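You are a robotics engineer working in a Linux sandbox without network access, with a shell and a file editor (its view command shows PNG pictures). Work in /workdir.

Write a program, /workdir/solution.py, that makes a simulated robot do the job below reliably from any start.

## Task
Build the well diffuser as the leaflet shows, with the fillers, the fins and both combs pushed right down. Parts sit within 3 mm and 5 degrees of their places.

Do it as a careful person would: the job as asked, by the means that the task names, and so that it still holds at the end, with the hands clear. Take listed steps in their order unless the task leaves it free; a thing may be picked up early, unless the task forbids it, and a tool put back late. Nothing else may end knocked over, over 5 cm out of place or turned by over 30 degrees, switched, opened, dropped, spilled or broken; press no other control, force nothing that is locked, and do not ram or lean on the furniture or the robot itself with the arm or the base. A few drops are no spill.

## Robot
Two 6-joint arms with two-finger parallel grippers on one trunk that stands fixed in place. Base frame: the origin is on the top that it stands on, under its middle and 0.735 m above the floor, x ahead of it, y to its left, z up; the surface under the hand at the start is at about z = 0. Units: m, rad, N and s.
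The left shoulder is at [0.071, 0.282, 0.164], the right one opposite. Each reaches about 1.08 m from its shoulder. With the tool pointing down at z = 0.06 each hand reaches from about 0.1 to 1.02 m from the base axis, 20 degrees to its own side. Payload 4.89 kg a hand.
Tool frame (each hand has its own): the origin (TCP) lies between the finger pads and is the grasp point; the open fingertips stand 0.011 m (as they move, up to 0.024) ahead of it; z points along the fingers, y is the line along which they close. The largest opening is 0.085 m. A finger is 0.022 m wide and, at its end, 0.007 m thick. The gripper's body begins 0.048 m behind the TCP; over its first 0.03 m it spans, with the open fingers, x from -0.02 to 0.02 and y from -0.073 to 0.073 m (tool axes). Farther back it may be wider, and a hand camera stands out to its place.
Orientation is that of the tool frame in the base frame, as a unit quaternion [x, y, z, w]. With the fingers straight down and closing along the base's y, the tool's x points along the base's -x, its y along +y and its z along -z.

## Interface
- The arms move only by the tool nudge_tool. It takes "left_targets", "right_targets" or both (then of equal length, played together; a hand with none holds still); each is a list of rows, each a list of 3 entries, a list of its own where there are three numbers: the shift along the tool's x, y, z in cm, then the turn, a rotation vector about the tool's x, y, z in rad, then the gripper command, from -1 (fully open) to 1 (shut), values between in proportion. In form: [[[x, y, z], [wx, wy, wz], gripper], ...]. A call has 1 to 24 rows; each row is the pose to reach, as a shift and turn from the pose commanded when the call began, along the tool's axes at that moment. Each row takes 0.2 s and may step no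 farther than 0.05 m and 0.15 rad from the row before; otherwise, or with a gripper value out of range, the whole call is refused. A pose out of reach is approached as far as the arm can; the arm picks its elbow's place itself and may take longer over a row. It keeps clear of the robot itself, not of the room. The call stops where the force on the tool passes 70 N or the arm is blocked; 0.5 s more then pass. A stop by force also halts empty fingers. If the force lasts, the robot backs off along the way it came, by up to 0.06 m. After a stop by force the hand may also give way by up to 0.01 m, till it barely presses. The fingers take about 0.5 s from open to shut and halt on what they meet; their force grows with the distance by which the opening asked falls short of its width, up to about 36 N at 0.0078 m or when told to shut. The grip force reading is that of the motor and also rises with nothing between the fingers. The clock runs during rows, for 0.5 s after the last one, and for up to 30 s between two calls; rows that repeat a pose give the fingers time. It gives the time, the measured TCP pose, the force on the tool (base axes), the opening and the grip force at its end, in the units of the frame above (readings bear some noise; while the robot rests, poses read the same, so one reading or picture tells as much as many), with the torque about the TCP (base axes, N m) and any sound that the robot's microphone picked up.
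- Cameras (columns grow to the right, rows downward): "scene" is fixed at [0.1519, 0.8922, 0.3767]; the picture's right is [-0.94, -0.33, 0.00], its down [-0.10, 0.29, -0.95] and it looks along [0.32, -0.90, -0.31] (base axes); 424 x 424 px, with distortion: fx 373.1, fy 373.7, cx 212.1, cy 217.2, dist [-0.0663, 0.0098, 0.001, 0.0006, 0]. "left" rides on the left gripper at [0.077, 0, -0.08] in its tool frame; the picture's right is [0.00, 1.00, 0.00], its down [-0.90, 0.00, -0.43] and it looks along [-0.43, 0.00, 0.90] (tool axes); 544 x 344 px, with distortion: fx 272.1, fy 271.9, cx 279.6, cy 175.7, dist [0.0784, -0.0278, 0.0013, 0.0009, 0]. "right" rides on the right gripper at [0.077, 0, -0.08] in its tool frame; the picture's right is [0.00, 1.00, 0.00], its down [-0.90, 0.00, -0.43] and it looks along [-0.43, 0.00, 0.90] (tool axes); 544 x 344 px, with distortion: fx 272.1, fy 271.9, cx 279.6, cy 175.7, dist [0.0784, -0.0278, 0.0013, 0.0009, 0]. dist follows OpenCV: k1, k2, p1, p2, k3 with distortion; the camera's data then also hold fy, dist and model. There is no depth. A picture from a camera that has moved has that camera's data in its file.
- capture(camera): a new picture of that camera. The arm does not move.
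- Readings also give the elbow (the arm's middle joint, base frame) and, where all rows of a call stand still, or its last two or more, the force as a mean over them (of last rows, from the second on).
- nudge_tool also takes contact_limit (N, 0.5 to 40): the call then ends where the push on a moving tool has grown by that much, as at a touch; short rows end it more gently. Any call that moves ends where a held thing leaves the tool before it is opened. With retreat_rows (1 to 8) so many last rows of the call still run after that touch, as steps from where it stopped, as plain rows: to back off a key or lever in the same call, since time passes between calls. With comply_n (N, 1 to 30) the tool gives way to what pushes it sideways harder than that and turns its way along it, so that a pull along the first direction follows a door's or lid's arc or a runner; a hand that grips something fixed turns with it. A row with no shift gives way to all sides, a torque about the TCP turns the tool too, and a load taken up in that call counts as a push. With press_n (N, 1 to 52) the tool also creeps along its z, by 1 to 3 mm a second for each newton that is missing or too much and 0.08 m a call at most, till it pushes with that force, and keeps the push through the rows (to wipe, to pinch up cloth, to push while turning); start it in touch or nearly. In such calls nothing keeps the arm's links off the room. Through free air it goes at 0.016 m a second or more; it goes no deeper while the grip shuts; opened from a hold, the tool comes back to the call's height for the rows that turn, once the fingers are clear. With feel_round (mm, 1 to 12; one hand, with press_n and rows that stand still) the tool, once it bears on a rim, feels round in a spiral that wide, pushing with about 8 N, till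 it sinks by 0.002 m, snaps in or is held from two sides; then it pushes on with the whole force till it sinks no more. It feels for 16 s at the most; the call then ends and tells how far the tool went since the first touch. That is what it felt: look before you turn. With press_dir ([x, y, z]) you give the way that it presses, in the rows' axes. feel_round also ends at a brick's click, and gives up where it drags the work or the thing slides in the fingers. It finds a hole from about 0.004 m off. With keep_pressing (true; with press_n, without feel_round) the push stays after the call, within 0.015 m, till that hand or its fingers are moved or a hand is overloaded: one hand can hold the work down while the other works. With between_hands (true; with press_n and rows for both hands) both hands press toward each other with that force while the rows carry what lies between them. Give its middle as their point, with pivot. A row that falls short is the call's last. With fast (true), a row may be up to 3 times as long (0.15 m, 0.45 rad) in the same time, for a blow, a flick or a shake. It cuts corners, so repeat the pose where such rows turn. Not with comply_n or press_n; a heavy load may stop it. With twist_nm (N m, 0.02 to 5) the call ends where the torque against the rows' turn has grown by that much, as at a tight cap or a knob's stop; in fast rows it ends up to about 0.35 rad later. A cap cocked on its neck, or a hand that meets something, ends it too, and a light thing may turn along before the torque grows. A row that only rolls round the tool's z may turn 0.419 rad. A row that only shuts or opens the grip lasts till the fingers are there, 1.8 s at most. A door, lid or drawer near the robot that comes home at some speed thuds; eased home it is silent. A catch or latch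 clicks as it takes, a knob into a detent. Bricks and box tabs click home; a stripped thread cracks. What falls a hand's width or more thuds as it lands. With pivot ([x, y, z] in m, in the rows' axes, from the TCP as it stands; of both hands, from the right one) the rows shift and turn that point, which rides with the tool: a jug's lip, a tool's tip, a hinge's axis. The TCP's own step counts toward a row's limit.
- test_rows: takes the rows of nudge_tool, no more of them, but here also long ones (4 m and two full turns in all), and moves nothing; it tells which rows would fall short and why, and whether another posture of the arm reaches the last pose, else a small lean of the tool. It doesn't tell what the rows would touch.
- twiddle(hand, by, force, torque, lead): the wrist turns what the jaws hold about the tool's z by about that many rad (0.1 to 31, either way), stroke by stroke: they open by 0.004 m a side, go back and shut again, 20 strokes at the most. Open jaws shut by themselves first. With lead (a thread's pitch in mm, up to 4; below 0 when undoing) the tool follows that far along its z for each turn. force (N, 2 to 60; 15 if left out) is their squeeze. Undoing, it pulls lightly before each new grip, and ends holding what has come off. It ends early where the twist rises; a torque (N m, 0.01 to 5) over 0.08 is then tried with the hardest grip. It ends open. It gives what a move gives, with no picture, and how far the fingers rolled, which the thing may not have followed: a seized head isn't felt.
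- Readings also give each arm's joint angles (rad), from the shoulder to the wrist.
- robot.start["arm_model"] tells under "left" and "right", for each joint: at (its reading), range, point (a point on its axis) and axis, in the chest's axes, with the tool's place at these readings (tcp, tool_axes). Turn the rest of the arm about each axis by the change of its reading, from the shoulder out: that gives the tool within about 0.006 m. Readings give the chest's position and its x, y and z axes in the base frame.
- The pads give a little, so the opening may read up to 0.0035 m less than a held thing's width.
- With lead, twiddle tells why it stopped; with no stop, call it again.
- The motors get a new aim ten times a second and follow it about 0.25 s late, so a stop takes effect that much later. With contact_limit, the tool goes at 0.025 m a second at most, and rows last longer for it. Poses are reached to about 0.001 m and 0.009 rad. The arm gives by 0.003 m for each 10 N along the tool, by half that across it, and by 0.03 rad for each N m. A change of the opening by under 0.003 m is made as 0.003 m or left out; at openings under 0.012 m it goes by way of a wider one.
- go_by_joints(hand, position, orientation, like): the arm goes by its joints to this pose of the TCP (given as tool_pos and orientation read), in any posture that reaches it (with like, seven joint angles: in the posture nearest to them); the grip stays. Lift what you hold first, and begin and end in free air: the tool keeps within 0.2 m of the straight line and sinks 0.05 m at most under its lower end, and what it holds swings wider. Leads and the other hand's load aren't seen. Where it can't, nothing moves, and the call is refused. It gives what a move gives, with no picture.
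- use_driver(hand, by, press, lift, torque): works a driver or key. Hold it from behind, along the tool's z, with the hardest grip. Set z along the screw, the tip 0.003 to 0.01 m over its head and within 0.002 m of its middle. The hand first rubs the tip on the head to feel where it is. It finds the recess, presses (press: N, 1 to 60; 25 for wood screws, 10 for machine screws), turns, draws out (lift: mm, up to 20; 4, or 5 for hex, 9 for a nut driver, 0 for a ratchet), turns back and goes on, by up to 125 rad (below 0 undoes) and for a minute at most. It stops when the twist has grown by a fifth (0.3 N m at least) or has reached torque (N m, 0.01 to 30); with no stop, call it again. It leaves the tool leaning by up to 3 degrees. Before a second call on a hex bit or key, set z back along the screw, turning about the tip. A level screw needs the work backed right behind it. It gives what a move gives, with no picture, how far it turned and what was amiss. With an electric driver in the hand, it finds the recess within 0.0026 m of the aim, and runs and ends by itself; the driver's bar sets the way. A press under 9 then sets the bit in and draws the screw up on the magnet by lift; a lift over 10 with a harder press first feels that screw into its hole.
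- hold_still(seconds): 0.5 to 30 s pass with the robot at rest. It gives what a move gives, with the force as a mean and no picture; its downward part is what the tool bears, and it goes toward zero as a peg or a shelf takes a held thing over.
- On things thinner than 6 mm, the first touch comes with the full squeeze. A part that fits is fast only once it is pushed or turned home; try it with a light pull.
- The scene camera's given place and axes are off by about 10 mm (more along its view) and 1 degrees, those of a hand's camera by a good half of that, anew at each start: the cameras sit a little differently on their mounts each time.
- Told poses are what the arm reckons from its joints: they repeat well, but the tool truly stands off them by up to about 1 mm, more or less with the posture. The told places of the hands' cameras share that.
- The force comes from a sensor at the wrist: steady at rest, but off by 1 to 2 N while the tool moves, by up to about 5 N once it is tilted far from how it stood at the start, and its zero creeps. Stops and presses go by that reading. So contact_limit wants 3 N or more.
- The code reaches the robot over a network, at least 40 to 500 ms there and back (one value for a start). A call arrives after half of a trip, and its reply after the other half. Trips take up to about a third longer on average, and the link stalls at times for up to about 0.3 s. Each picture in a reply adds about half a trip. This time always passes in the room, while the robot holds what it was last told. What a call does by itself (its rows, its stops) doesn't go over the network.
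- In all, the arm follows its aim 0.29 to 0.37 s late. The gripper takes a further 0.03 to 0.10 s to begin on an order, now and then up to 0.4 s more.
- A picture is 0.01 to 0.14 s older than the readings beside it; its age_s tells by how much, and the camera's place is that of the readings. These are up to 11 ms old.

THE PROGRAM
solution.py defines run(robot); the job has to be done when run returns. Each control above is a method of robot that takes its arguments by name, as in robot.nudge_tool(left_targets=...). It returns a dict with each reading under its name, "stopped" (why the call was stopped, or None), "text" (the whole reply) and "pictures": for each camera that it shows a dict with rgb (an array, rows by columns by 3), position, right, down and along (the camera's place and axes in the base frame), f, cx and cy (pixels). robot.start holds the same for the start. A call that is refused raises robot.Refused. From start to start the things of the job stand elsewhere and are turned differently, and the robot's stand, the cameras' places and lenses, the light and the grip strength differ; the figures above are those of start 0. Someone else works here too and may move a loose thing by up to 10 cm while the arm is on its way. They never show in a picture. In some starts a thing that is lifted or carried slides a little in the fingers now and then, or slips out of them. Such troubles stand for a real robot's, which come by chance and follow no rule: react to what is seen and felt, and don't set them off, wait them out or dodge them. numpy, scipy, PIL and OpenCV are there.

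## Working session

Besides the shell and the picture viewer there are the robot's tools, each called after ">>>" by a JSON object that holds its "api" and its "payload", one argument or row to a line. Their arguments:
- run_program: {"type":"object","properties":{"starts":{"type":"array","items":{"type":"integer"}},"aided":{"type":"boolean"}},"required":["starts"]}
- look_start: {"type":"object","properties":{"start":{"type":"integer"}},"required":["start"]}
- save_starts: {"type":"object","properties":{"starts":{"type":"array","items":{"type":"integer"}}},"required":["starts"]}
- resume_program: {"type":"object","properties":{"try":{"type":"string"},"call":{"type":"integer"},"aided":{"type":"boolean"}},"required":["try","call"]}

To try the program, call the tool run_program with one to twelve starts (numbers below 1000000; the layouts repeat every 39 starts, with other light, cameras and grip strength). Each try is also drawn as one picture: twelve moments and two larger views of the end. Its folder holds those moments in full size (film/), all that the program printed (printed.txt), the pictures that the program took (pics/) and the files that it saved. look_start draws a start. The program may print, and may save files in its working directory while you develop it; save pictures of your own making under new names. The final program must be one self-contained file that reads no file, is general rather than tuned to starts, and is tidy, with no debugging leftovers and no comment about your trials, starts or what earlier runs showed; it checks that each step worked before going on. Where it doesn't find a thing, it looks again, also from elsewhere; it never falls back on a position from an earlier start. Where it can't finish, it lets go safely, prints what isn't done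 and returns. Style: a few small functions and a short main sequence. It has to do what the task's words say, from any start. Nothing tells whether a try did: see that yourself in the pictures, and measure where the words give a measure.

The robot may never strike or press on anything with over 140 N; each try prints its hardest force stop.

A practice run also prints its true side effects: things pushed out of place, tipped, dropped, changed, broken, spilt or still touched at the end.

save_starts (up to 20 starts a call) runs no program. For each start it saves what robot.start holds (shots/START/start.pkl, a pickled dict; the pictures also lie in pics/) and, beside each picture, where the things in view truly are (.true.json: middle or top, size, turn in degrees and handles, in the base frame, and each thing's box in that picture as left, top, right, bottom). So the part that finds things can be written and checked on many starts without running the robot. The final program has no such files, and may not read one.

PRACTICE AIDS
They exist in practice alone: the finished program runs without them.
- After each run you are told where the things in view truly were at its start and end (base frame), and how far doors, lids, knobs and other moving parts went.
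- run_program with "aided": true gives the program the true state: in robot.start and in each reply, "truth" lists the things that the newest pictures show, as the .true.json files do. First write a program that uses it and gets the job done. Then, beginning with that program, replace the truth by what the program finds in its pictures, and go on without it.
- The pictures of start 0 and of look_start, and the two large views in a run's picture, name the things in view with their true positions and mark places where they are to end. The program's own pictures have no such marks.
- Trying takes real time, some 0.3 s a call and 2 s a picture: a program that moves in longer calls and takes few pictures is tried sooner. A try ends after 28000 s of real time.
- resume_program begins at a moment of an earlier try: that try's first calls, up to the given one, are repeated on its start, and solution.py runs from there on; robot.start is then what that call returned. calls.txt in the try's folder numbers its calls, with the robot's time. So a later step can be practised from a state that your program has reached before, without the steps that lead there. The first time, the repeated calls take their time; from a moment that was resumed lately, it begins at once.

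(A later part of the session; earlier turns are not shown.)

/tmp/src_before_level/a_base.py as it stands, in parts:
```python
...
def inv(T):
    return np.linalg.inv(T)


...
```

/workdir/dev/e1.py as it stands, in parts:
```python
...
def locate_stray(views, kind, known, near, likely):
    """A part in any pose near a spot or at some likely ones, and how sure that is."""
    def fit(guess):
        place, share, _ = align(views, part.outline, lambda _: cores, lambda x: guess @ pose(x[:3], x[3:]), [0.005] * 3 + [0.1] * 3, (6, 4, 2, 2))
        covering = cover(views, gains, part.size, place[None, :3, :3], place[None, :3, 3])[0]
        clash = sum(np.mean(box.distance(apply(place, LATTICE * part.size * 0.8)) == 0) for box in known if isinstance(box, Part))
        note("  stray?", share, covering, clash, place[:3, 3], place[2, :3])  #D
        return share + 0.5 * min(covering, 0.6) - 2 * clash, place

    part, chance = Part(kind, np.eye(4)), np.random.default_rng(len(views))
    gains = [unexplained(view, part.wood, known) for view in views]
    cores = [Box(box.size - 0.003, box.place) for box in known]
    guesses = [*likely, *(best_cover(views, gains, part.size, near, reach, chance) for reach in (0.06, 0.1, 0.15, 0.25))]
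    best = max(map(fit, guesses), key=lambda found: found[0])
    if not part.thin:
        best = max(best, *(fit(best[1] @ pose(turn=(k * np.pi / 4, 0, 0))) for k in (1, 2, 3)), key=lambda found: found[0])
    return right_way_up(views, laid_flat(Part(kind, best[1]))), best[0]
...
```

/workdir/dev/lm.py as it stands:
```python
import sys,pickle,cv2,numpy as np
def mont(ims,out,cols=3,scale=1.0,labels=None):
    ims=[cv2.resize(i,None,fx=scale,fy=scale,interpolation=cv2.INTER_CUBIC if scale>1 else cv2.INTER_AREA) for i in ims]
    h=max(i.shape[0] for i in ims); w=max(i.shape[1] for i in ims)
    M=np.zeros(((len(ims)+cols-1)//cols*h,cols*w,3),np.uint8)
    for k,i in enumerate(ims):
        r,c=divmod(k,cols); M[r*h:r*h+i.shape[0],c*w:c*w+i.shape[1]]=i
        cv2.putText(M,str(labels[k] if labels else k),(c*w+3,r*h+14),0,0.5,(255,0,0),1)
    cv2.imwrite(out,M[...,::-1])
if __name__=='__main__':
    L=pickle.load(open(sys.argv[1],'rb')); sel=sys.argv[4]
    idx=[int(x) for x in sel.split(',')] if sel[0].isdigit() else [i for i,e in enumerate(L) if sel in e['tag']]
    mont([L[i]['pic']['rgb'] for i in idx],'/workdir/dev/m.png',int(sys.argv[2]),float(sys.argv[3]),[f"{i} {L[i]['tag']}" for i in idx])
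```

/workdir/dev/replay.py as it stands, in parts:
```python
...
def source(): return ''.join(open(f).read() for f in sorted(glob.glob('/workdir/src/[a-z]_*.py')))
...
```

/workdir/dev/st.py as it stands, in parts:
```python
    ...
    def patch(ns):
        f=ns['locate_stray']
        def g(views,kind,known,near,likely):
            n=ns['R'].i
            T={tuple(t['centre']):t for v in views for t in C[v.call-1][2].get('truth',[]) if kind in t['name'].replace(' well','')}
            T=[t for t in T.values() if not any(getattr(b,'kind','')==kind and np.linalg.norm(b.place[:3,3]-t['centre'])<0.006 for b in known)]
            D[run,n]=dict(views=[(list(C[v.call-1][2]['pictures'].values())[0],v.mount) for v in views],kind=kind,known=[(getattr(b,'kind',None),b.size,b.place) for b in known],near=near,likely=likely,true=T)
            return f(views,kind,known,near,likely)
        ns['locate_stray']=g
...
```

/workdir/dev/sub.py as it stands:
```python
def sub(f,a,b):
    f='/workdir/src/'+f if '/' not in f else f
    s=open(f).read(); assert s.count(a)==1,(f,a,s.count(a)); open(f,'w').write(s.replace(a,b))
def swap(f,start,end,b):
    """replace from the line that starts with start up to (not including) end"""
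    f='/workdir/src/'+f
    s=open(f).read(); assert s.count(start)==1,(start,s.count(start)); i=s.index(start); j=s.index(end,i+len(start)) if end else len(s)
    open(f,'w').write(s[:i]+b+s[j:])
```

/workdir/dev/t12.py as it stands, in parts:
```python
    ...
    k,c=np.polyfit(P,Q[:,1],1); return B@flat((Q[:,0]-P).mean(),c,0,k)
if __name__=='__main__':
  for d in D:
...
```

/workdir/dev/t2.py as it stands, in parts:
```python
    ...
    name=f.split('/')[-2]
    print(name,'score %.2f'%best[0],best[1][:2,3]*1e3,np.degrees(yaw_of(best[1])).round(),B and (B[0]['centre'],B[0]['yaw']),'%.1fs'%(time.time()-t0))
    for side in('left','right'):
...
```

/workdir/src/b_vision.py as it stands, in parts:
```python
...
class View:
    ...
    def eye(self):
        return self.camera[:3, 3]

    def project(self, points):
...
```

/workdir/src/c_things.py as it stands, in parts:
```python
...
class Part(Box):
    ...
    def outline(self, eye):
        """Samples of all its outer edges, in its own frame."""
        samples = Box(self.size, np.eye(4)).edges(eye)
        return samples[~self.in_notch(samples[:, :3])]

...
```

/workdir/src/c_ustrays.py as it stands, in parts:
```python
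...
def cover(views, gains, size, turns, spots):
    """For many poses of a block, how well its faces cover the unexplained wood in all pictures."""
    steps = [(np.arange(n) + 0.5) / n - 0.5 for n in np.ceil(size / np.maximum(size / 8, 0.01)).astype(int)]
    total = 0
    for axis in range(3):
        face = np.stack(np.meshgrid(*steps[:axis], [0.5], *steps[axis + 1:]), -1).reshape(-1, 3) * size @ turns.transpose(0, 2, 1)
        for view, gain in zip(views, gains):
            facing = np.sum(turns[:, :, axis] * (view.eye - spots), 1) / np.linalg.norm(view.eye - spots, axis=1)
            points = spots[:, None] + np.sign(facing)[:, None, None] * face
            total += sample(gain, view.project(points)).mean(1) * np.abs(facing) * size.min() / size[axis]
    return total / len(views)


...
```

```bash
cd /workdir/dev; cat > t25.py <<'E'
from replay import *
import sys,cv2,time
D=pickle.load(open('st.pkl','rb')); ns={'note':lambda *a:None}; exec(source(),ns)
def load(key):
    d=D[key]; views=[]
    for p,m in d['views']: v=ns['View'](p,m,0.016); v.rgb=p['rgb']; views.append(v)
    known=[ns['Part'](k,P) if k else ns['Box'](s,P) for k,s,P in d['known']]
    return d,views,known
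def draw(v,part,im=None):
    im=v.rgb.copy() if im is None else im
    for p in v.project(ns['apply'](part.place,part.outline(ns['apply'](np.linalg.inv(part.place),v.eye))[:,:3])): cv2.circle(im,(int(round(p[0])),int(round(p[1]))),0,(0,0,255),-1)
    return im
def judge(d,part):
    if not d['true']: return 'no truth'
    t=min(d['true'],key=lambda t:np.linalg.norm(t['centre']-part.place[:3,3])); tilt=np.degrees(np.arccos(np.clip(part.place[2,2],-1,1)))
    return 'off %.1f tilt %d mine %.0f'%(np.linalg.norm(t['centre']-part.place[:3,3])*1e3,t['tilt'],tilt)
if __name__=='__main__':
  if len(sys.argv)>2:
    key=(sys.argv[1],int(sys.argv[2])); d,views,known=load(key); ns['note']=print
    part,score=ns['locate_stray'](views,d['kind'],known,d['near'],d['likely']); print(score,judge(d,part),d['true'])
    ims=[]
    for v in views[1::2][:3] if len(sys.argv)<4 else [views[int(k)] for k in sys.argv[3]]:
        g=ns['unexplained'](v,part.wood,known); c=v.project(part.place[:3,3]).astype(int); x,y=np.clip(c-(110,80),0,(324,184))
        ims+=[draw(v,part)[y:y+160,x:x+220],draw(v,part,np.repeat((g*127+128).astype(np.uint8)[...,None],3,2))[y:y+160,x:x+220]]
    mont(ims[::2]+ims[1::2],'m.png',3,2.2)
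  else:
    for key in D:
        if len(sys.argv)>1 and sys.argv[1] not in key[0]+D[key]['kind']: continue
        d,views,known=load(key); t=time.time(); part,score=ns['locate_stray'](views,d['kind'],known,d['near'],d['likely'])
        print(key,d['kind'],len(views),'score %.2f'%score,judge(d,part),'%.0fs'%(time.time()-t),flush=True)
E
python3 t25.py 032_start7 307
```

```text
  stray? 0.7246376811594203 0.00011083409573334691 0.224 [0.28 0.26 0.03] [-0.01  0.11  0.99]
  stray? 0.29320113314447593 0.06434215507864356 0.0 [ 0.3  -0.13  0.05] [0.03 0.04 1.  ]
  stray? 0.6484375 0.7753215057588109 0.0 [ 0.31 -0.15  0.  ] [0.01 1.   0.06]
  stray? 0.6439688715953308 0.7757355196358416 0.0 [ 0.31 -0.15  0.  ] [0.   1.   0.07]
  stray? 0.6354775828460039 0.7754216973067866 0.0 [ 0.31 -0.15  0.  ] [0.01 1.   0.07]
  stray? 0.640625 0.7753743711849029 0.0 [ 0.31 -0.15  0.  ] [0.01 1.   0.07]
  cuts [0.05, 1.24]
0.9484375 off 13.2 tilt 111 mine 90 [{'name': 'plywood fin', 'centre': [0.313, -0.155, 0.015], 'size': [0.13, 0.004, 0.074], 'yaw': 4.0, 'tilt': 111, 'foot_top_z': [-0.001, 0.03]}]
```

View /workdir/dev/m.png

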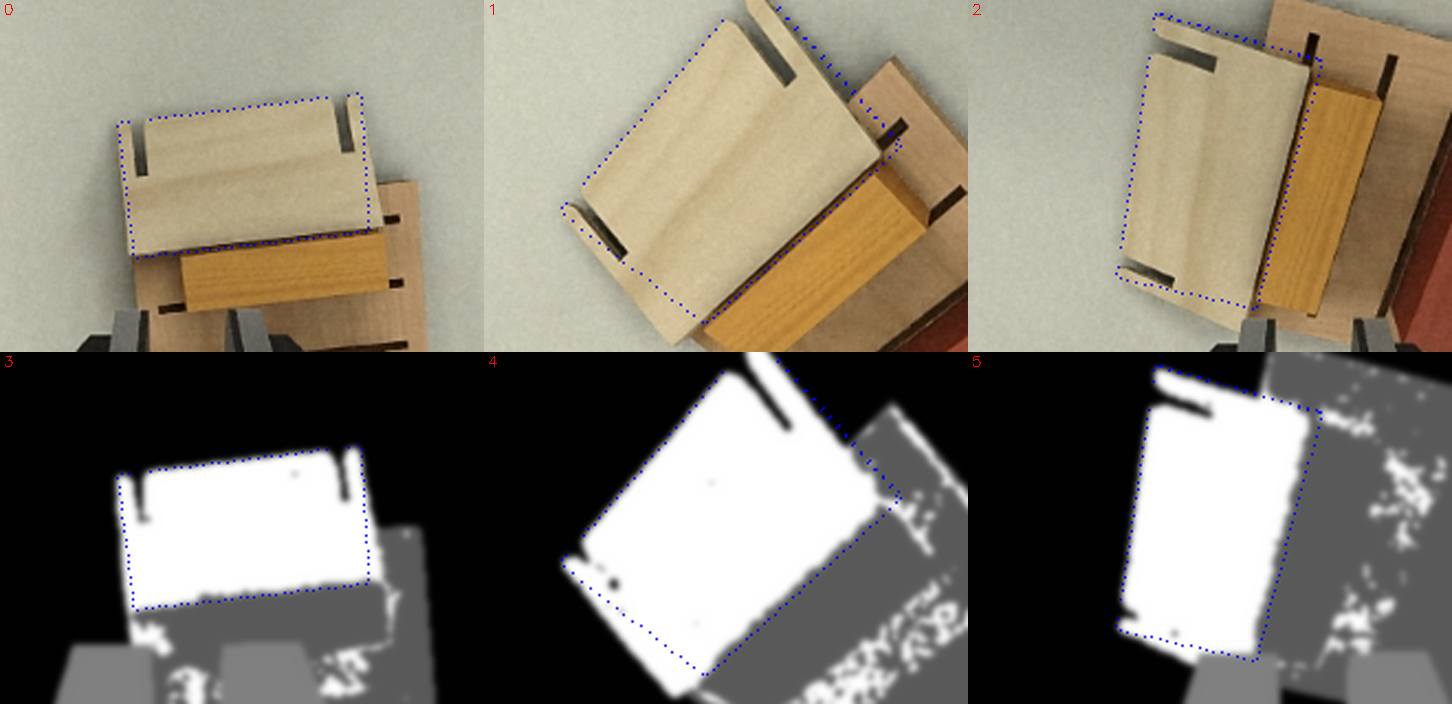

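```bash
cd /workdir/dev; cat > e1.py <<'E'
from sub import *
f='c_ustrays.py'
sub(f,'''            facing = np.sum(turns[:, :, axis] * (view.eye - spots), 1) / np.linalg.norm(view.eye - spots, axis=1)
''','''            facing = np.sum(turns[:, :, axis] * (view.eye - spots), 1) / np.linalg.norm(view.eye - spots, axis=1) ** 3 * view.eye[2] ** 2
''')
E
python3 e1.py; python3 t25.py 2>&1 | awk 'NR<100'
```

```text
('032_start7', 156) middling filler 8 score 1.12 off 0.9 tilt 0 mine 0 6s
('032_start7', 194) middling filler 8 score 1.17 off 0.7 tilt 0 mine 0 5s
('032_start7', 307) fin 8 score 1.09 off 1.3 tilt 111 mine 112 5s
('032_start9', 198) middling filler 8 score 1.25 off 0.4 tilt 0 mine 0 4s
('032_start9', 255) middling filler 8 score 1.16 off 0.3 tilt 126 mine 125 4s
('032_start9', 289) middling filler 8 score 1.19 off 0.7 tilt 126 mine 126 4s
('032_start9', 322) middling filler 8 score 1.23 off 0.5 tilt 127 mine 126 3s
('032_start9', 355) middling filler 8 score 1.19 off 0.6 tilt 127 mine 126 4s
('032_start9', 388) middling filler 8 score 1.23 off 1.0 tilt 127 mine 126 6s
('032_start9', 422) middling filler 8 score 1.22 off 0.5 tilt 127 mine 126 5s
('032_start9', 457) middling filler 8 score 1.21 off 0.6 tilt 127 mine 126 4s
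('032_start0', 88) low filler 8 score 1.21 off 0.7 tilt 98 mine 98 4s
('032_start0', 188) middling filler 8 score 1.21 off 1.4 tilt 0 mine 0 6s
('032_start0', 291) high filler 8 score 1.12 off 1.0 tilt 130 mine 129 7s
('032_start0', 316) high filler 8 score 1.15 off 1.1 tilt 130 mine 129 6s
('032_start0', 421) fin 8 score 0.64 off 1.1 tilt 25 mine 28 4s
('032_start3', 93) low filler 8 score 1.18 off 1.6 tilt 0 mine 2 4s
('032_start3', 246) high filler 8 score 0.99 off 1.5 tilt 0 mine 1 4s
('031_start0', 87) low filler 8 score 1.21 off 0.9 tilt 100 mine 100 4s
('031_start0', 123) low filler 8 score 1.21 off 1.3 tilt 100 mine 100 4s
('031_start0', 158) low filler 8 score 1.23 off 0.5 tilt 100 mine 101 4s
('031_start0', 193) low filler 8 score 1.23 off 1.5 tilt 100 mine 101 5s
('031_start0', 228) low filler 8 score 1.23 off 1.1 tilt 100 mine 101 6s
('031_start0', 307) low filler 8 score 1.26 off 0.9 tilt 0 mine 0 5s
('031_start0', 388) middling filler 8 score 1.16 off 0.8 tilt 0 mine 0 6s
('031_start0', 465) middling filler 8 score 1.17 off 1.2 tilt 0 mine 0 5s
('031_start0', 528) high filler 8 score 1.17 off 1.0 tilt 0 mine 0 6s
('031_start0', 620) fin 8 score 0.83 off 1.2 tilt 0 mine 0 5s
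('031_start0', 687) fin 8 score 1.03 off 0.8 tilt 90 mine 90 5s
('031_start7', 189) high filler 8 score 0.94 off 1.8 tilt 0 mine 3 6s
```

```bash
cd /workdir; ls; ls src dev; wc -l src/*.py; cat dev/build.sh
```

```text
__pycache__
dev
pics
runs
shots
solution.py
src
start0
dev:
build.sh
cal1.py
col.py
col2.py
core.py
d.sh
e1.py
held.pkl
held.py
inject.py
lay.py
layouts.py
lib0.py
lib1.py
lm.py
m.png
m2.png
m_left.png
m_right.png
mont.py
mounts.pkl
n.sh
pr.sh
replay.py
resume.py
s.sh
sb.pkl
sb.py
st.pkl
st.py
strip.py
sub.py
t1.py
t10.py
t11.py
t12.py
t13.py
t14.py
t15.py
t2.py
t20.py
t21.py
t22.py
t23.py
t24.py
t25.py
t3.py
t4.py
t5.py
t6.py
t7.py
t8.py
t9.py
trace.py
x1.py
x2.py
x3.py
x4.py
x5.py

src:
a_base.py
b_vision.py
c_things.py
c_ustrays.py
d_arm.py
e_bench.py
f_job.py
   61 src/a_base.py
  240 src/b_vision.py
  253 src/c_things.py
   98 src/c_ustrays.py
  201 src/d_arm.py
  260 src/e_bench.py
  352 src/f_job.py
 1465 total
#!/bin/bash
# build.sh [extra.py] : development build with notes and recording;  build.sh final : clean build
cd /workdir
if [ "$1" = final ]; then cat src/[a-z]_*.py | grep -v '#D$' > solution.py
else cat src/[a-z]_*.py $1 dev/trace.py > solution.py; fi
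python3 -m py_compile solution.py && wc -l solution.py
```

```bash
cd /workdir; cat src/f_job.py
```

```text
# ---------------------------------------------------------------- taking a part

LOOK_BACK = 0.09
FLIP = flat(0, 0, 0, np.pi)


def gripped_width(part, grip):
    return np.abs(grip[:3, 1]) @ part.size


def quarter_turns(grip):
    """From which side a grip comes: 0 from a part's top, 1 or -1 from a side, 2 or -2 from its foot."""
    return round(np.arctan2(grip[1, 2], -grip[2, 2]) / (np.pi / 2))


def grip_pose(part, quarters, end, offset, lean, depth):
    """A tool pose in the part's frame, with the fingertips some depth along its faces."""
    width, height = part.size[1:][::-1] if quarters % 2 else part.size[1:]
    tips = hand_down((offset, 0, height / 2 - min(depth, height - 0.0025) + 0.011 * abs(np.sin(lean))), 0, lean)
    return pose(turn=(quarters * np.pi / 2, 0, 0)) @ end @ tips @ shift(z=-fingertip(width))


def grips(bench, part, home, leans):
    """Grips that leave the hand room at both ends of the carry, the plainest first; each either way round."""
    def roomy(grip):
        width = gripped_width(part, grip)
        return ((part.place @ grip)[2, 2] < -0.64 and bench.hand_room(part.place @ grip, width, part) > 0.001
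                and (quarter_turns(grip) or bench.hand_room(bench.board @ home @ grip, width, part) > 0.001))

    usual = {"fin": (-0.016, 0.014, -0.046), "comb": (-0.068, 0, 0.068)}.get(part.kind, (0, 0.03, -0.03))
    for_handing_over = (-0.034, 0.034) + (0, -0.38 * part.size[0]) * part.thin
    for quarters in (0, 1, -1, 2):
        for lean in leans:
            for offset in for_handing_over if quarters else usual:
                depths = min(0.02, part.size[2] - 0.008), 0.0135, 0.0105
                found = [next(filter(roomy, (grip_pose(part, quarters, end, offset, lean, depth) for depth in depths)), None)
                         for end in (np.eye(4), FLIP)]
                yield [grip for grip in found if grip is not None]


def hover_over(bench, part, target):
    """The part's pose just above everything on the board."""
    clear = max(box.height for box in bench.assembly() + dowels(bench.board))
    return raised(target, clear + 0.11 * part.size[0] - (target[2, 3] - part.size[2] / 2))


def twist(arm, T):
    return abs(wrap(yaw_of(T) - arm.heading(T)))


def way_round(bench, arm, part, grip, home):
    """The part's home, turned so that the arm can put it there with this grip, or None."""
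    for side in sorted((home, home @ FLIP), key=lambda side: twist(arm, bench.board @ side @ grip)):
        goal = bench.board @ side @ grip
        if bench.way_to(arm, hover_over(bench, part, bench.board @ side) @ grip, beyond=round_about(goal, raised(goal, LOOK_BACK))):
            return side
    return None


def reachable(bench, arm, part, some_grips):
    """Those grips at which the arm can take the part, the least twisted first."""
    for grip in sorted(some_grips, key=lambda grip: twist(arm, part.place @ grip)):
        goal = part.place @ grip
        if bench.way_to(arm, backed_off(goal, LOOK_BACK), beyond=round_about(goal, raised(goal, 0.07)), without=part):
            yield grip


def plan(bench, part, home):
    """The arm and the grip for a part: upright if that can be done, else leaning."""
    arms = sorted(bench.arms, key=lambda arm: max(np.linalg.norm(arm.base - T[:2, 3]) for T in (part.place, bench.board))
                  + np.linalg.norm(arm.base - part.place[:2, 3]))
    for arm, leans in [(arms[0], (0, 0.25, 0.5)), (arms[1], (0, 0.25)), (arms[0], (0.75, -0.25)), (arms[1], (0.5, -0.25))]:
        if np.linalg.norm(arm.base - part.place[:2, 3]) < 1 and bench.calibrate(arm):
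            bench.take_over(arm, 2.4 if np.linalg.norm(bench.other(arm).base - part.place[:2, 3]) < 0.25 else 1.3)
            for either_way in grips(bench, part, home, leans):
                for grip in reachable(bench, arm, part, either_way):
                    if quarter_turns(grip) or way_round(bench, arm, part, grip, home) is not None:
                        return arm, grip
    raise Stuck(f"the {part.kind} is out of reach")


def squared(held):
    """A part's pose in the hand once the fingers have centred it."""
    axis = held.place[:3, np.abs(held.place[1, :3]).argmax()]
    place = pose(turn=np.cross(axis * np.sign(axis[1]), (0, 1, 0))) @ held.place
    place[1, 3] = 0
    return Part(held.kind, place)


def pinch(arm, part, grip):
    """Close in on a part and grip it; gives its pose in the hand, or None with the hand drawn back."""
    goal, width = part.place @ grip, gripped_width(part, grip)
    arm.settle(backed_off(goal, 0.03))
    if width < 0.06:
        there = arm.move(goal, pace=0.004, contact_limit=7)
    else:  # a plate by its edges: feel for what it lies on, and leave room for the fingers' arc
        if not arm.move(backed_off(goal, -0.009), pace=0.002, contact_limit=5):
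            arm.move(backed_off(arm.aim, fingertip(width) - fingertip(arm.opening) - 0.0005))
        there = (inv(goal) @ arm.tool)[2, 3] > -0.003
    note("  pinch", there, (inv(goal) @ arm.tool)[:3, 3] * 1e3, arm.force)  #D
    if there and arm.grip(width):
        return squared(part.moved(inv(arm.tool)))
    arm.fingers(width + 0.01)
    arm.move(backed_off(arm.aim, LOOK_BACK), pace=0.015)
    return None


def take(bench, arm, part, grip):
    """Look at the part from above, grip it and lift it; gives its pose in the hand, or None."""
    arm.opening = gripped_width(part, grip) + 0.01
    if not bench.travel(arm, backed_off(part.place @ grip, LOOK_BACK)):
        return None
    if part is not bench.stray and not bench.sight_part(arm.look(), part):
        return None
    held = pinch(arm, part, grip)
    if held:
        bench.loose, bench.stray = [other for other in bench.loose if other is not part], None
        arm.move(raised(arm.aim, 0.025), pace=0.012)
    return held


def hold_out(bench, arm, held, quarters):
    """Hold a part between the arms, so that the other hand can come from that side of it."""
    def frame(mine, other):
        return np.column_stack([mine, other, np.cross(mine, other)])

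    sides = [(0, -np.sin(k * np.pi / 2), np.cos(k * np.pi / 2)) for k in (quarter_turns(inv(held.place)), quarters)]
    turn = frame(*np.array([(0, arm.out, 1), (0, -arm.out, 1)]) / np.sqrt(2)) @ frame(*sides).T
    for x, yaw in ((0.34, 0.25), (0.34, -0.25), (0.4, 0)):
        place = flat(x, 0, 0.25, yaw) @ pose(turn=Rotation.from_matrix(turn).as_rotvec())
        if bench.travel(arm, place @ inv(held.place), load=held):
            return held.moved(arm.tool)
    raise Stuck(f"the {held.kind} cannot be turned the right way up")


def hand_over(bench, giver, held, home):
    """Pass a part to the other hand, which takes it a quarter turn nearer to its top."""
    taker, given = bench.other(giver), inv(held.place)
    quarters = quarter_turns(given) - np.sign(quarter_turns(given))
    bench.take_over(giver)
    part = hold_out(bench, giver, held, quarters)
    tips = apply(given, (0, 0, 0.015))[0]
    for either_way in grips(bench, part, home, (0,)):
        clear = [grip for grip in either_way if quarter_turns(grip) == quarters and abs(grip[0, 3] - tips) > 0.044]
        for grip in reachable(bench, taker, part, clear):
            taker.opening = gripped_width(part, grip) + 0.024
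            if not bench.travel(taker, backed_off(part.place @ grip, LOOK_BACK)):
                continue
            hand = [box.moved(giver.tool) for box in hand_boxes(giver.width)]
            if not quarters and not part.thin and right_way_up([taker.look()], part, hand) is not part:
                return giver, Part(held.kind, held.place @ UPSIDE_DOWN)
            taken = pinch(taker, part, grip)
            giver.move(giver.aim)
            if taken:
                giver.fingers(gripped_width(part, given) + 0.01)
                giver.move(backed_off(giver.aim, LOOK_BACK), pace=0.015)
                bench.take_over(taker)
                return taker, taken
    raise Stuck(f"the {held.kind} cannot be handed over")


def turned_up(bench, arm, held, home):
    """Pass a part from hand to hand until one holds it by its top."""
    for _ in range(4):
        if quarter_turns(inv(held.place)) == 0:
            return arm, held
        arm, held = hand_over(bench, arm, held, home)
    raise Stuck(f"the top of a {held.kind} cannot be told")


# ---------------------------------------------------------------- putting it in

def carry(bench, arm, held, spot):
    """Bring a part over a spot on the board; gives the picture that shows it is there."""
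    for _ in range(4):
        board = bench.board
        hover = hover_over(bench, held, board @ spot) @ inv(held.place) @ shift(-0.008 * (not held.thin))
        if np.linalg.norm((arm.tool - hover)[:2, 3]) < 0.05 and np.linalg.norm(turn_of(inv(arm.tool) @ hover)) < 0.1:
            arm.move(raised(arm.aim, hover[2, 3] - arm.aim[2, 3]), hover, pace=0.01)
        elif not bench.travel(arm, hover, load=held):
            raise Stuck(f"the {held.kind} cannot be carried to the board")
        view = arm.look()
        seen = bench.sight_board(view, [held.moved(view.tool)])
        if not seen:
            arm.move(raised(hover, 0.16))
            seen = bench.sight_board(arm.look(), [held.moved(arm.tool)])
            arm.move(hover)
        if seen and apart(held, board @ spot, bench.board @ spot) < 0.003:
            truth(arm, held)  #D
            return view
    raise Stuck("the board does not stay in sight")


def filler_beside(bench, side):
    """Which way from a fin's place its neighbouring filler lies, and the height of that filler's top."""
    filler = min((part for part in bench.fitted if not part.thin), key=lambda part: abs(part.place[0, 3] - side[0, 3]))
    return np.sign(apply(inv(side), filler.place[:3, 3])[1]), filler.height


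def resting_place(bench, held, side):
    """A flat spot near a thin part's place: a filler's top for a fin, the board's margin for a comb."""
    if held.kind == "fin":
        way, top = filler_beside(bench, side)
        return side @ shift(0, 0.01 * way, top - GROOVE_FLOOR)
    end = np.sign(apply(inv(held.place), CAMERA_MOUNT[:3, 3])[0])
    return side @ shift(end * PITCH, -0.0195 * np.sign(inv(side)[1, 3]))


def gauge(bench, arm, held, side):
    """Carry a part to the board and learn how it sits in the hand by now.

    A thin part is first pressed on a flat spot, which sets it straight and tells how low it hangs."""
    if not held.thin:
        return fit_held(carry(bench, arm, held, side), held)
    spot = resting_place(bench, held, side)
    carry(bench, arm, held, spot)
    goal = bench.board @ spot @ inv(held.place)
    arm.move(raised(goal, arm.aim[2, 3] - goal[2, 3]), raised(goal, -0.003), pace=0.004, contact_limit=6)
    arm.push(12)
    note("  rested", (arm.tool - goal)[:3, 3] * 1e3, turn_of(inv(goal) @ arm.tool) * 1e3, arm.force)  #D
    if abs((arm.tool - goal)[2, 3]) > 0.012:
        return None
    view = arm.look()
    held = squared(Part(held.kind, inv(view.tool) @ bench.board @ spot))
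    bench.sight_board(view, [held.moved(view.tool)])
    truth(arm, held)  #D
    return fit_held(view, held)


def feed_fin(bench, arm, held, side):
    """Lower a fin past its filler, one corner first; slide that corner to the groove's end and level the fin."""
    def at(along, aside, height, tilt=0.04):
        corner = shift(held.size[0] / 2, 0, -held.size[2] / 2)
        return bench.board @ side @ shift(along, aside, height - GROOVE_FLOOR) @ corner @ pose(turn=(0, tilt, 0)) @ inv(held.place @ corner)

    way, top = filler_beside(bench, side)
    away = -0.002 * way
    sway = [at(-0.003, 0.0012 * (-1) ** k, BOARD_TOP - 0.001 * k) for k in range(4)]
    arm.settle(at(-0.003, away, top + 0.004), [raised(arm.aim, 0.006)])
    return (arm.move(at(-0.003, away, top - 0.009), at(-0.003, 0, top - 0.009), at(-0.003, 0, 0.019), pace=0.003, contact_limit=10)
            and arm.move(*sway, at(-0.003, 0, 0.015), pace=0.0009, contact_limit=12)
            and arm.move(at(0.0015, 0, 0.015), at(0.0015, 0, 0.015, 0), at(0.001, 0, 0.012, 0), pace=0.0012, contact_limit=12))


def insert(bench, arm, held, side):
    """Lower a held part into its place and push it home; False if it stays too high."""
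    goal = bench.board @ side @ inv(held.place)
    if held.kind == "fin":
        fed = feed_fin(bench, arm, held, side)
        note("  fed", fed, "left %.1f" % ((arm.tool - goal)[2, 3] * 1e3))  #D
        if not fed:
            return False
    elif held.kind == "comb":
        arm.settle(raised(goal, 0.069), [raised(arm.aim, 0.072)])
    else:
        arm.settle(raised(goal, 0.019))
    arm.move(goal, pace=0.002, contact_limit=7)
    note("  lowered", arm.stopped is not None, "off", (arm.tool - goal)[:3, 3] * 1e3, arm.force)  #D
    if (arm.tool - goal)[2, 3] > 0.004 and held.kind != "fin":
        arm.push(10, feel_round=4)
        note("  felt", arm.stopped, "off", (arm.tool - goal)[:3, 3] * 1e3, arm.force)  #D
    if (arm.tool - goal)[2, 3] < 0.004:
        arm.push(11)
        note("  pushed", arm.stopped, "off", (arm.tool - goal)[:3, 3] * 1e3, arm.force)  #D
    return (arm.tool - goal)[2, 3] < 0.0025


def put(bench, arm, held, home):
    """Carry a part to its place, push it home and let go; whether it then sits there."""
    side = way_round(bench, arm, held, inv(held.place), home)
    for _ in range(0 if side is None else 4):
        gauged = gauge(bench, arm, held, side)
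        held = gauged or held
        if gauged and insert(bench, arm, held, side):
            arm.fingers(held.size[1] + 0.01)
            arm.move(raised(arm.aim, LOOK_BACK), pace=0.015)
            if arm.aim[2, 2] > -0.93:
                bench.travel(arm, hand_down(arm.aim[:3, 3], yaw_of(arm.aim)), 0)
            return sits(bench, arm.look(), held.kind, side) and (held.kind != "comb" or press_comb(bench, arm, side))
    raise Stuck(f"a {held.kind} does not go in")


def sits(bench, view, kind, side):
    """Whether a picture shows a part's wood all along the top of its place."""
    leans(view)  #D
    bench.sight_board(view, [Part(kind, bench.board @ side)])
    part = Part(kind, bench.board @ side)
    lines = [[(x * part.size[0], y, part.size[2] / 2) for x in np.linspace(-0.36, 0.36, 40)] for y in np.linspace(-0.002, 0.002, 5)]
    found = sample(evidence(view, part.wood), view.project(apply(part.place, lines)), 0.5)
    note("check", np.sum(found > 0.5, 1), np.sum(found < 0.5, 1))  #D
    return any(np.sum(line > 0.5) > 1.5 * np.sum(line < 0.5) + 4 for line in found)


def press_comb(bench, arm, side):
    """Press on both ends of a comb with the fingertips; whether it is right down."""
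    arm.opening, heights = 0, []
    for x in (-3 * PITCH, 3 * PITCH):
        tip = apply(bench.board @ side, (x, 0, KINDS["comb"][0][2] / 2))
        goal = hand_down(tip + (0, 0, fingertip(0)), yaw_of(arm.aim))
        if bench.travel(arm, raised(goal, 0.015), 0.13):
            arm.move(goal, pace=0.003, contact_limit=8)
            arm.push(15)
            heights.append((arm.tool - goal)[2, 3])
            arm.move(raised(arm.aim, 0.02))
    note("comb ends", np.array(heights) * 1e3)  #D
    return all(height < 0.0025 for height in heights)


def next_part(bench, kind):
    """A fallen part, else the loose one of this kind that stands at the near end of its row."""
    if not bench.stray and not any(part.kind == kind for part in bench.loose):
        bench.search(kind)
    parts = [bench.stray] if bench.stray else [part for part in bench.loose if part.kind == kind]
    return min((parts[0], parts[-1]), key=lambda part: np.linalg.norm((part.place - bench.board)[:2, 3]))


def install(bench, kind, home):
    """Bring a part of this kind to its place, starting anew after a mishap."""
    for _ in range(8):
        part = next_part(bench, kind)
        arm, grip = plan(bench, part, home)
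        note("==", kind, arm.side, "at", part.place[:3, 3], "grip", quarter_turns(grip), grip[:3, 3], grip[0, 2])  #D
        try:
            held = take(bench, arm, part, grip)
            if not held and part is not bench.stray:
                bench.search(kind, part.place[:3, 3])
                continue
            if held:
                arm, held = turned_up(bench, arm, held, home)
            if held and put(bench, arm, held, home):
                bench.fitted.append(Part(kind, home))
                return
        except Dropped as dropped:
            arm = dropped.args[0]
            note("DROPPED", kind, arm.tool[:3, 3])  #D
            arm.move(raised(arm.aim, 0.05))
        bench.find_stray(kind, arm.tool[:3, 3], [part.place, bench.board @ home])
    raise Stuck(f"a {kind} could not be put in")


def run(robot):
    bench = Bench(robot)
    try:
        bench.survey()
        for kind, home in LEAFLET:
            install(bench, kind, home)
        for arm in bench.arms:
            bench.park(arm)
    except Stuck as why:
        print("Not finished:", why)
```

```bash
cd /workdir; cat src/d_arm.py
```

```text
# ---------------------------------------------------------------- one arm

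WRIST_OFFSET = 0.134
TRAVEL_HEIGHT = 0.2
HIGH = 0.42
GIVE = 0.00042  # how far the aim runs ahead of the hand for each newton of a push


class Stuck(Exception):
    """The job cannot go on."""


class Dropped(Exception):
    """A part has left the fingers of the arm that is given."""


class Arm:
    def __init__(self, robot, side):
        self.robot, self.side = robot, side
        self.base = np.array(robot.start["arm_model"][side]["point"][0][:2])
        self.out = np.sign(self.base[1])
        self.mount, self.calibrated = CAMERA_MOUNT, False
        self.opening = FULL_OPENING
        self.bias = np.zeros(3)
        self.parked = None
        self.holding = None  # the opening on the part in the hand
        self.read(robot.start)
        self.aim = self.tool  # the pose last commanded, from which rows count

    def read(self, reply):
        def get(name):
            return np.array(reply[f"{self.side}_{name}"], float)

        self.tool = pose(get("tool_pos") + self.bias, Rotation.from_quat(get("orientation")).as_rotvec())
        self.force, self.width = get("ft_force"), float(get("grip_width"))
        self.stopped = reply["stopped"] or "out of reach" in reply.get("text", "")
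        if self.stopped:
            self.aim = self.tool
        if self.holding and (self.width < self.holding - 0.002 or "left the tool" in reply["text"]):
            self.holding = None
            raise Dropped(self)

    def look(self):
        view = View(self.robot.capture(camera=self.side)["pictures"][self.side], self.mount, self.width)
        self.bias += 0.5 * (view.tool[:3, 3] - self.tool[:3, 3])
        self.tool = view.tool
        return view

    def rows(self, poses):
        grip = float(np.clip(1 - 2 * self.opening / FULL_OPENING, -1, 1))
        rows, last = [], np.zeros(3)
        for T in poses:
            step = inv(self.aim) @ T
            turn = turn_of(step)
            if np.linalg.norm(turn - last) > np.pi:
                turn *= 1 - 2 * np.pi / np.linalg.norm(turn)
            rows.append([(100 * step[:3, 3]).tolist(), turn.tolist(), grip])
            last = turn
        return {f"{self.side}_targets": rows}

    def move(self, *goals, pace=0.04, **options):
        """Go straight through some poses; False if the arm was stopped or fell short."""
        poses, last = [], self.aim
        for goal in goals:
            step = inv(last) @ goal
            n = int(max(np.linalg.norm(step[:3, 3]) / pace, np.linalg.norm(turn_of(step)) / 0.13)) + 1
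            poses += [between(last, goal, (k + 1) / n) for k in range(n)]
            last = goal
        self.parked = None
        while poses:
            turns = [np.linalg.norm(turn_of(inv(self.aim) @ T)) for T in poses[:24]]
            n = next((k for k, turn in enumerate(turns) if turn > 2.5), len(turns))
            rows, self.aim, poses = self.rows(poses[:n]), poses[n - 1], poses[n:]
            self.read(self.robot.nudge_tool(**rows, **options))
            miss = inv(self.tool) @ self.aim
            if self.stopped or np.linalg.norm(miss[:3, 3]) > 0.015 or np.linalg.norm(turn_of(miss)) > 0.05:
                if "contact_limit" not in options: note("move ended", self.stopped, miss[:3, 3] * 1e3)  #D
                return False
        return True

    def settle(self, goal, via=()):
        """Go to a pose in free air, and correct the landing as far as the arm's steps allow."""
        self.move(*via, goal, pace=0.01)
        for _ in range(3):
            slip, turn = (self.tool - goal)[:3, 3], turn_of(self.tool @ inv(goal))
            slip, turn = slip * (np.abs(slip) > 0.00065), turn * (np.abs(turn) > 0.0055)
            if not slip.any() and not turn.any():
                break
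            aim = pose(turn=0.6 * turn) @ self.aim
            aim[:3, 3] = self.aim[:3, 3] + 0.6 * slip
            self.aim = aim
            self.move(goal)

    def push(self, force, **options):
        """Press straight down with some force, then ease off."""
        down = -self.aim[2, :3]
        self.read(self.robot.nudge_tool(**self.rows([self.aim] * 6), press_n=force, press_dir=down.tolist(), **options))
        reached, felt = self.tool, np.clip(self.force[2], 0, force)
        self.aim = raised(reached, -GIVE * felt)
        self.move(raised(reached, -0.001))
        note("  push", felt, "->", self.force, (self.tool - reached)[:3, 3] * 1e3)  #D

    def fingers(self, opening, **options):
        self.opening, self.holding = opening, None
        self.move(self.aim, **options)

    def grip(self, width):
        """Shut the fingers; whether they hold something of that width."""
        self.fingers(0)
        note("gripped", self.width)  #D
        if -0.002 < self.width - width < 0.0015:
            self.holding = self.width
        return self.holding is not None

    def heading(self, T):
        """Direction of the arm's plane with the tool at T."""
        wrist = apply(T, (0, 0, -0.242))[:2] - self.base
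        return np.arctan2(wrist[1], wrist[0]) + self.out * np.arcsin(min(WRIST_OFFSET / np.linalg.norm(wrist), 1))

    def facing(self, heading, ahead, height):
        """The upright tool pose that has the arm's plane in that direction."""
        at = apply(flat(*self.base, 0, heading), (ahead, -self.out * WRIST_OFFSET, height))
        return hand_down(at, heading)

    def shoulder(self, heading):
        """Where the shoulder's housing hangs, low over the bench."""
        return apply(flat(*self.base, 0, heading), (0, -self.out * 0.138, 0))[:2]

    def route(self, goal, height, start=None):
        """Waypoints up to a height, over and round the arm's own foot, and down to the goal."""
        start = self.aim if start is None else start
        ends = [lifted(T, height) for T in (start, goal)]
        yaws = [self.heading(T) + wrap(yaw_of(T) - self.heading(T)) for T in (start, goal)]
        tilts = [flat(0, 0, 0, -yaw_of(T)) @ T for T in ends]
        a, b = (complex(*(T[:2, 3] - self.base)) for T in ends)
        way = []
        for s in np.linspace(0, 1, min(int(max(abs(b - a) / 0.12, abs(yaws[1] - yaws[0]) / 0.5)), 5) + 2):
            spot = (1 - s) * a + s * b
            if abs(np.angle(b) - np.angle(a)) > 1.5:
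                spot = abs(spot) * np.exp(1j * ((1 - s) * np.angle(a) + s * np.angle(b)))
            if 0 < s < 1:
                spot *= max(1, 0.32 / abs(spot))
            T = flat(0, 0, 0, (1 - s) * yaws[0] + s * yaws[1]) @ between(*tilts, s)
            T[:3, 3] = *(self.base + (spot.real, spot.imag)), (1 - s) * ends[0][2, 3] + s * ends[1][2, 3]
            way.append(T)
        return way + [goal]

    def reaches(self, way):
        try:
            return "every row is in reach" in self.robot.test_rows(**self.rows(way))["text"]
        except self.robot.Refused:
            return False


def backed_off(T, distance):
    return T @ shift(z=-distance)


def raised(T, height):
    return shift(z=height) @ T


def past_wall(T):
    """How far the hand or the wrist goes past the line that keeps them off the wall behind the bench."""
    return max(0, *(x + 0.12 * abs(y) - 0.63 for x, y, _ in apply(T, [(0, 0, 0), (0, 0, -0.242)])))


def lifted(T, height):
    """A pose drawn back to some height, or raised to it where the wall is behind it."""
    rise = max(height - T[2, 3], 0)
    back = backed_off(T, rise / max(-T[2, 2], 0.7))
    return raised(T, rise) if past_wall(back) else back


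def round_about(*poses):
    """Poses a little to all sides of these, for testing reach with a margin."""
    return [shift(x, y) @ T for T in poses for x, y in 0.003 * np.array([(1, 0), (0, 1), (-1, 0), (0, -1)])]


def aimed(at, distance, yaw, pitch):
    """The tool pose whose camera has a point in the free upper part of its picture."""
    T = hand_down((0, 0, 0), yaw, pitch)
    T[:3, 3] = np.array(at) - apply(T @ CAMERA_MOUNT, distance * np.array([0, -0.14, 0.99]))
    return T


def fingertip(opening):
    """How far the fingertips stand ahead of the tool's origin."""
    return 0.0238 - 2.2 * (opening - 0.01) ** 2


def hand_boxes(width):
    """The room that the hand takes up while it shuts on something, in the tool's frame."""
    boxes = [Box((0.08, 0.08, 0.2), shift(z=-0.16)), Box((0.04, max(0.135, 0.075 + width), 0.04), shift(z=-0.068)),
             Box((0.05, 0.06, 0.04), shift(0.08, 0, -0.09))]
    for breadth, thickness, start, end in ((0.022, 0.013, 0, 0.02), (0.024, 0.021, 0.02, 0.038), (0.038, 0.038, 0.038, 0.075)):
        boxes += [Box((breadth, thickness, end - start), shift(0, side * (width + thickness) / 2, fingertip(width) - (start + end) / 2))
                  for side in (-1, 1)]
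    return boxes
```

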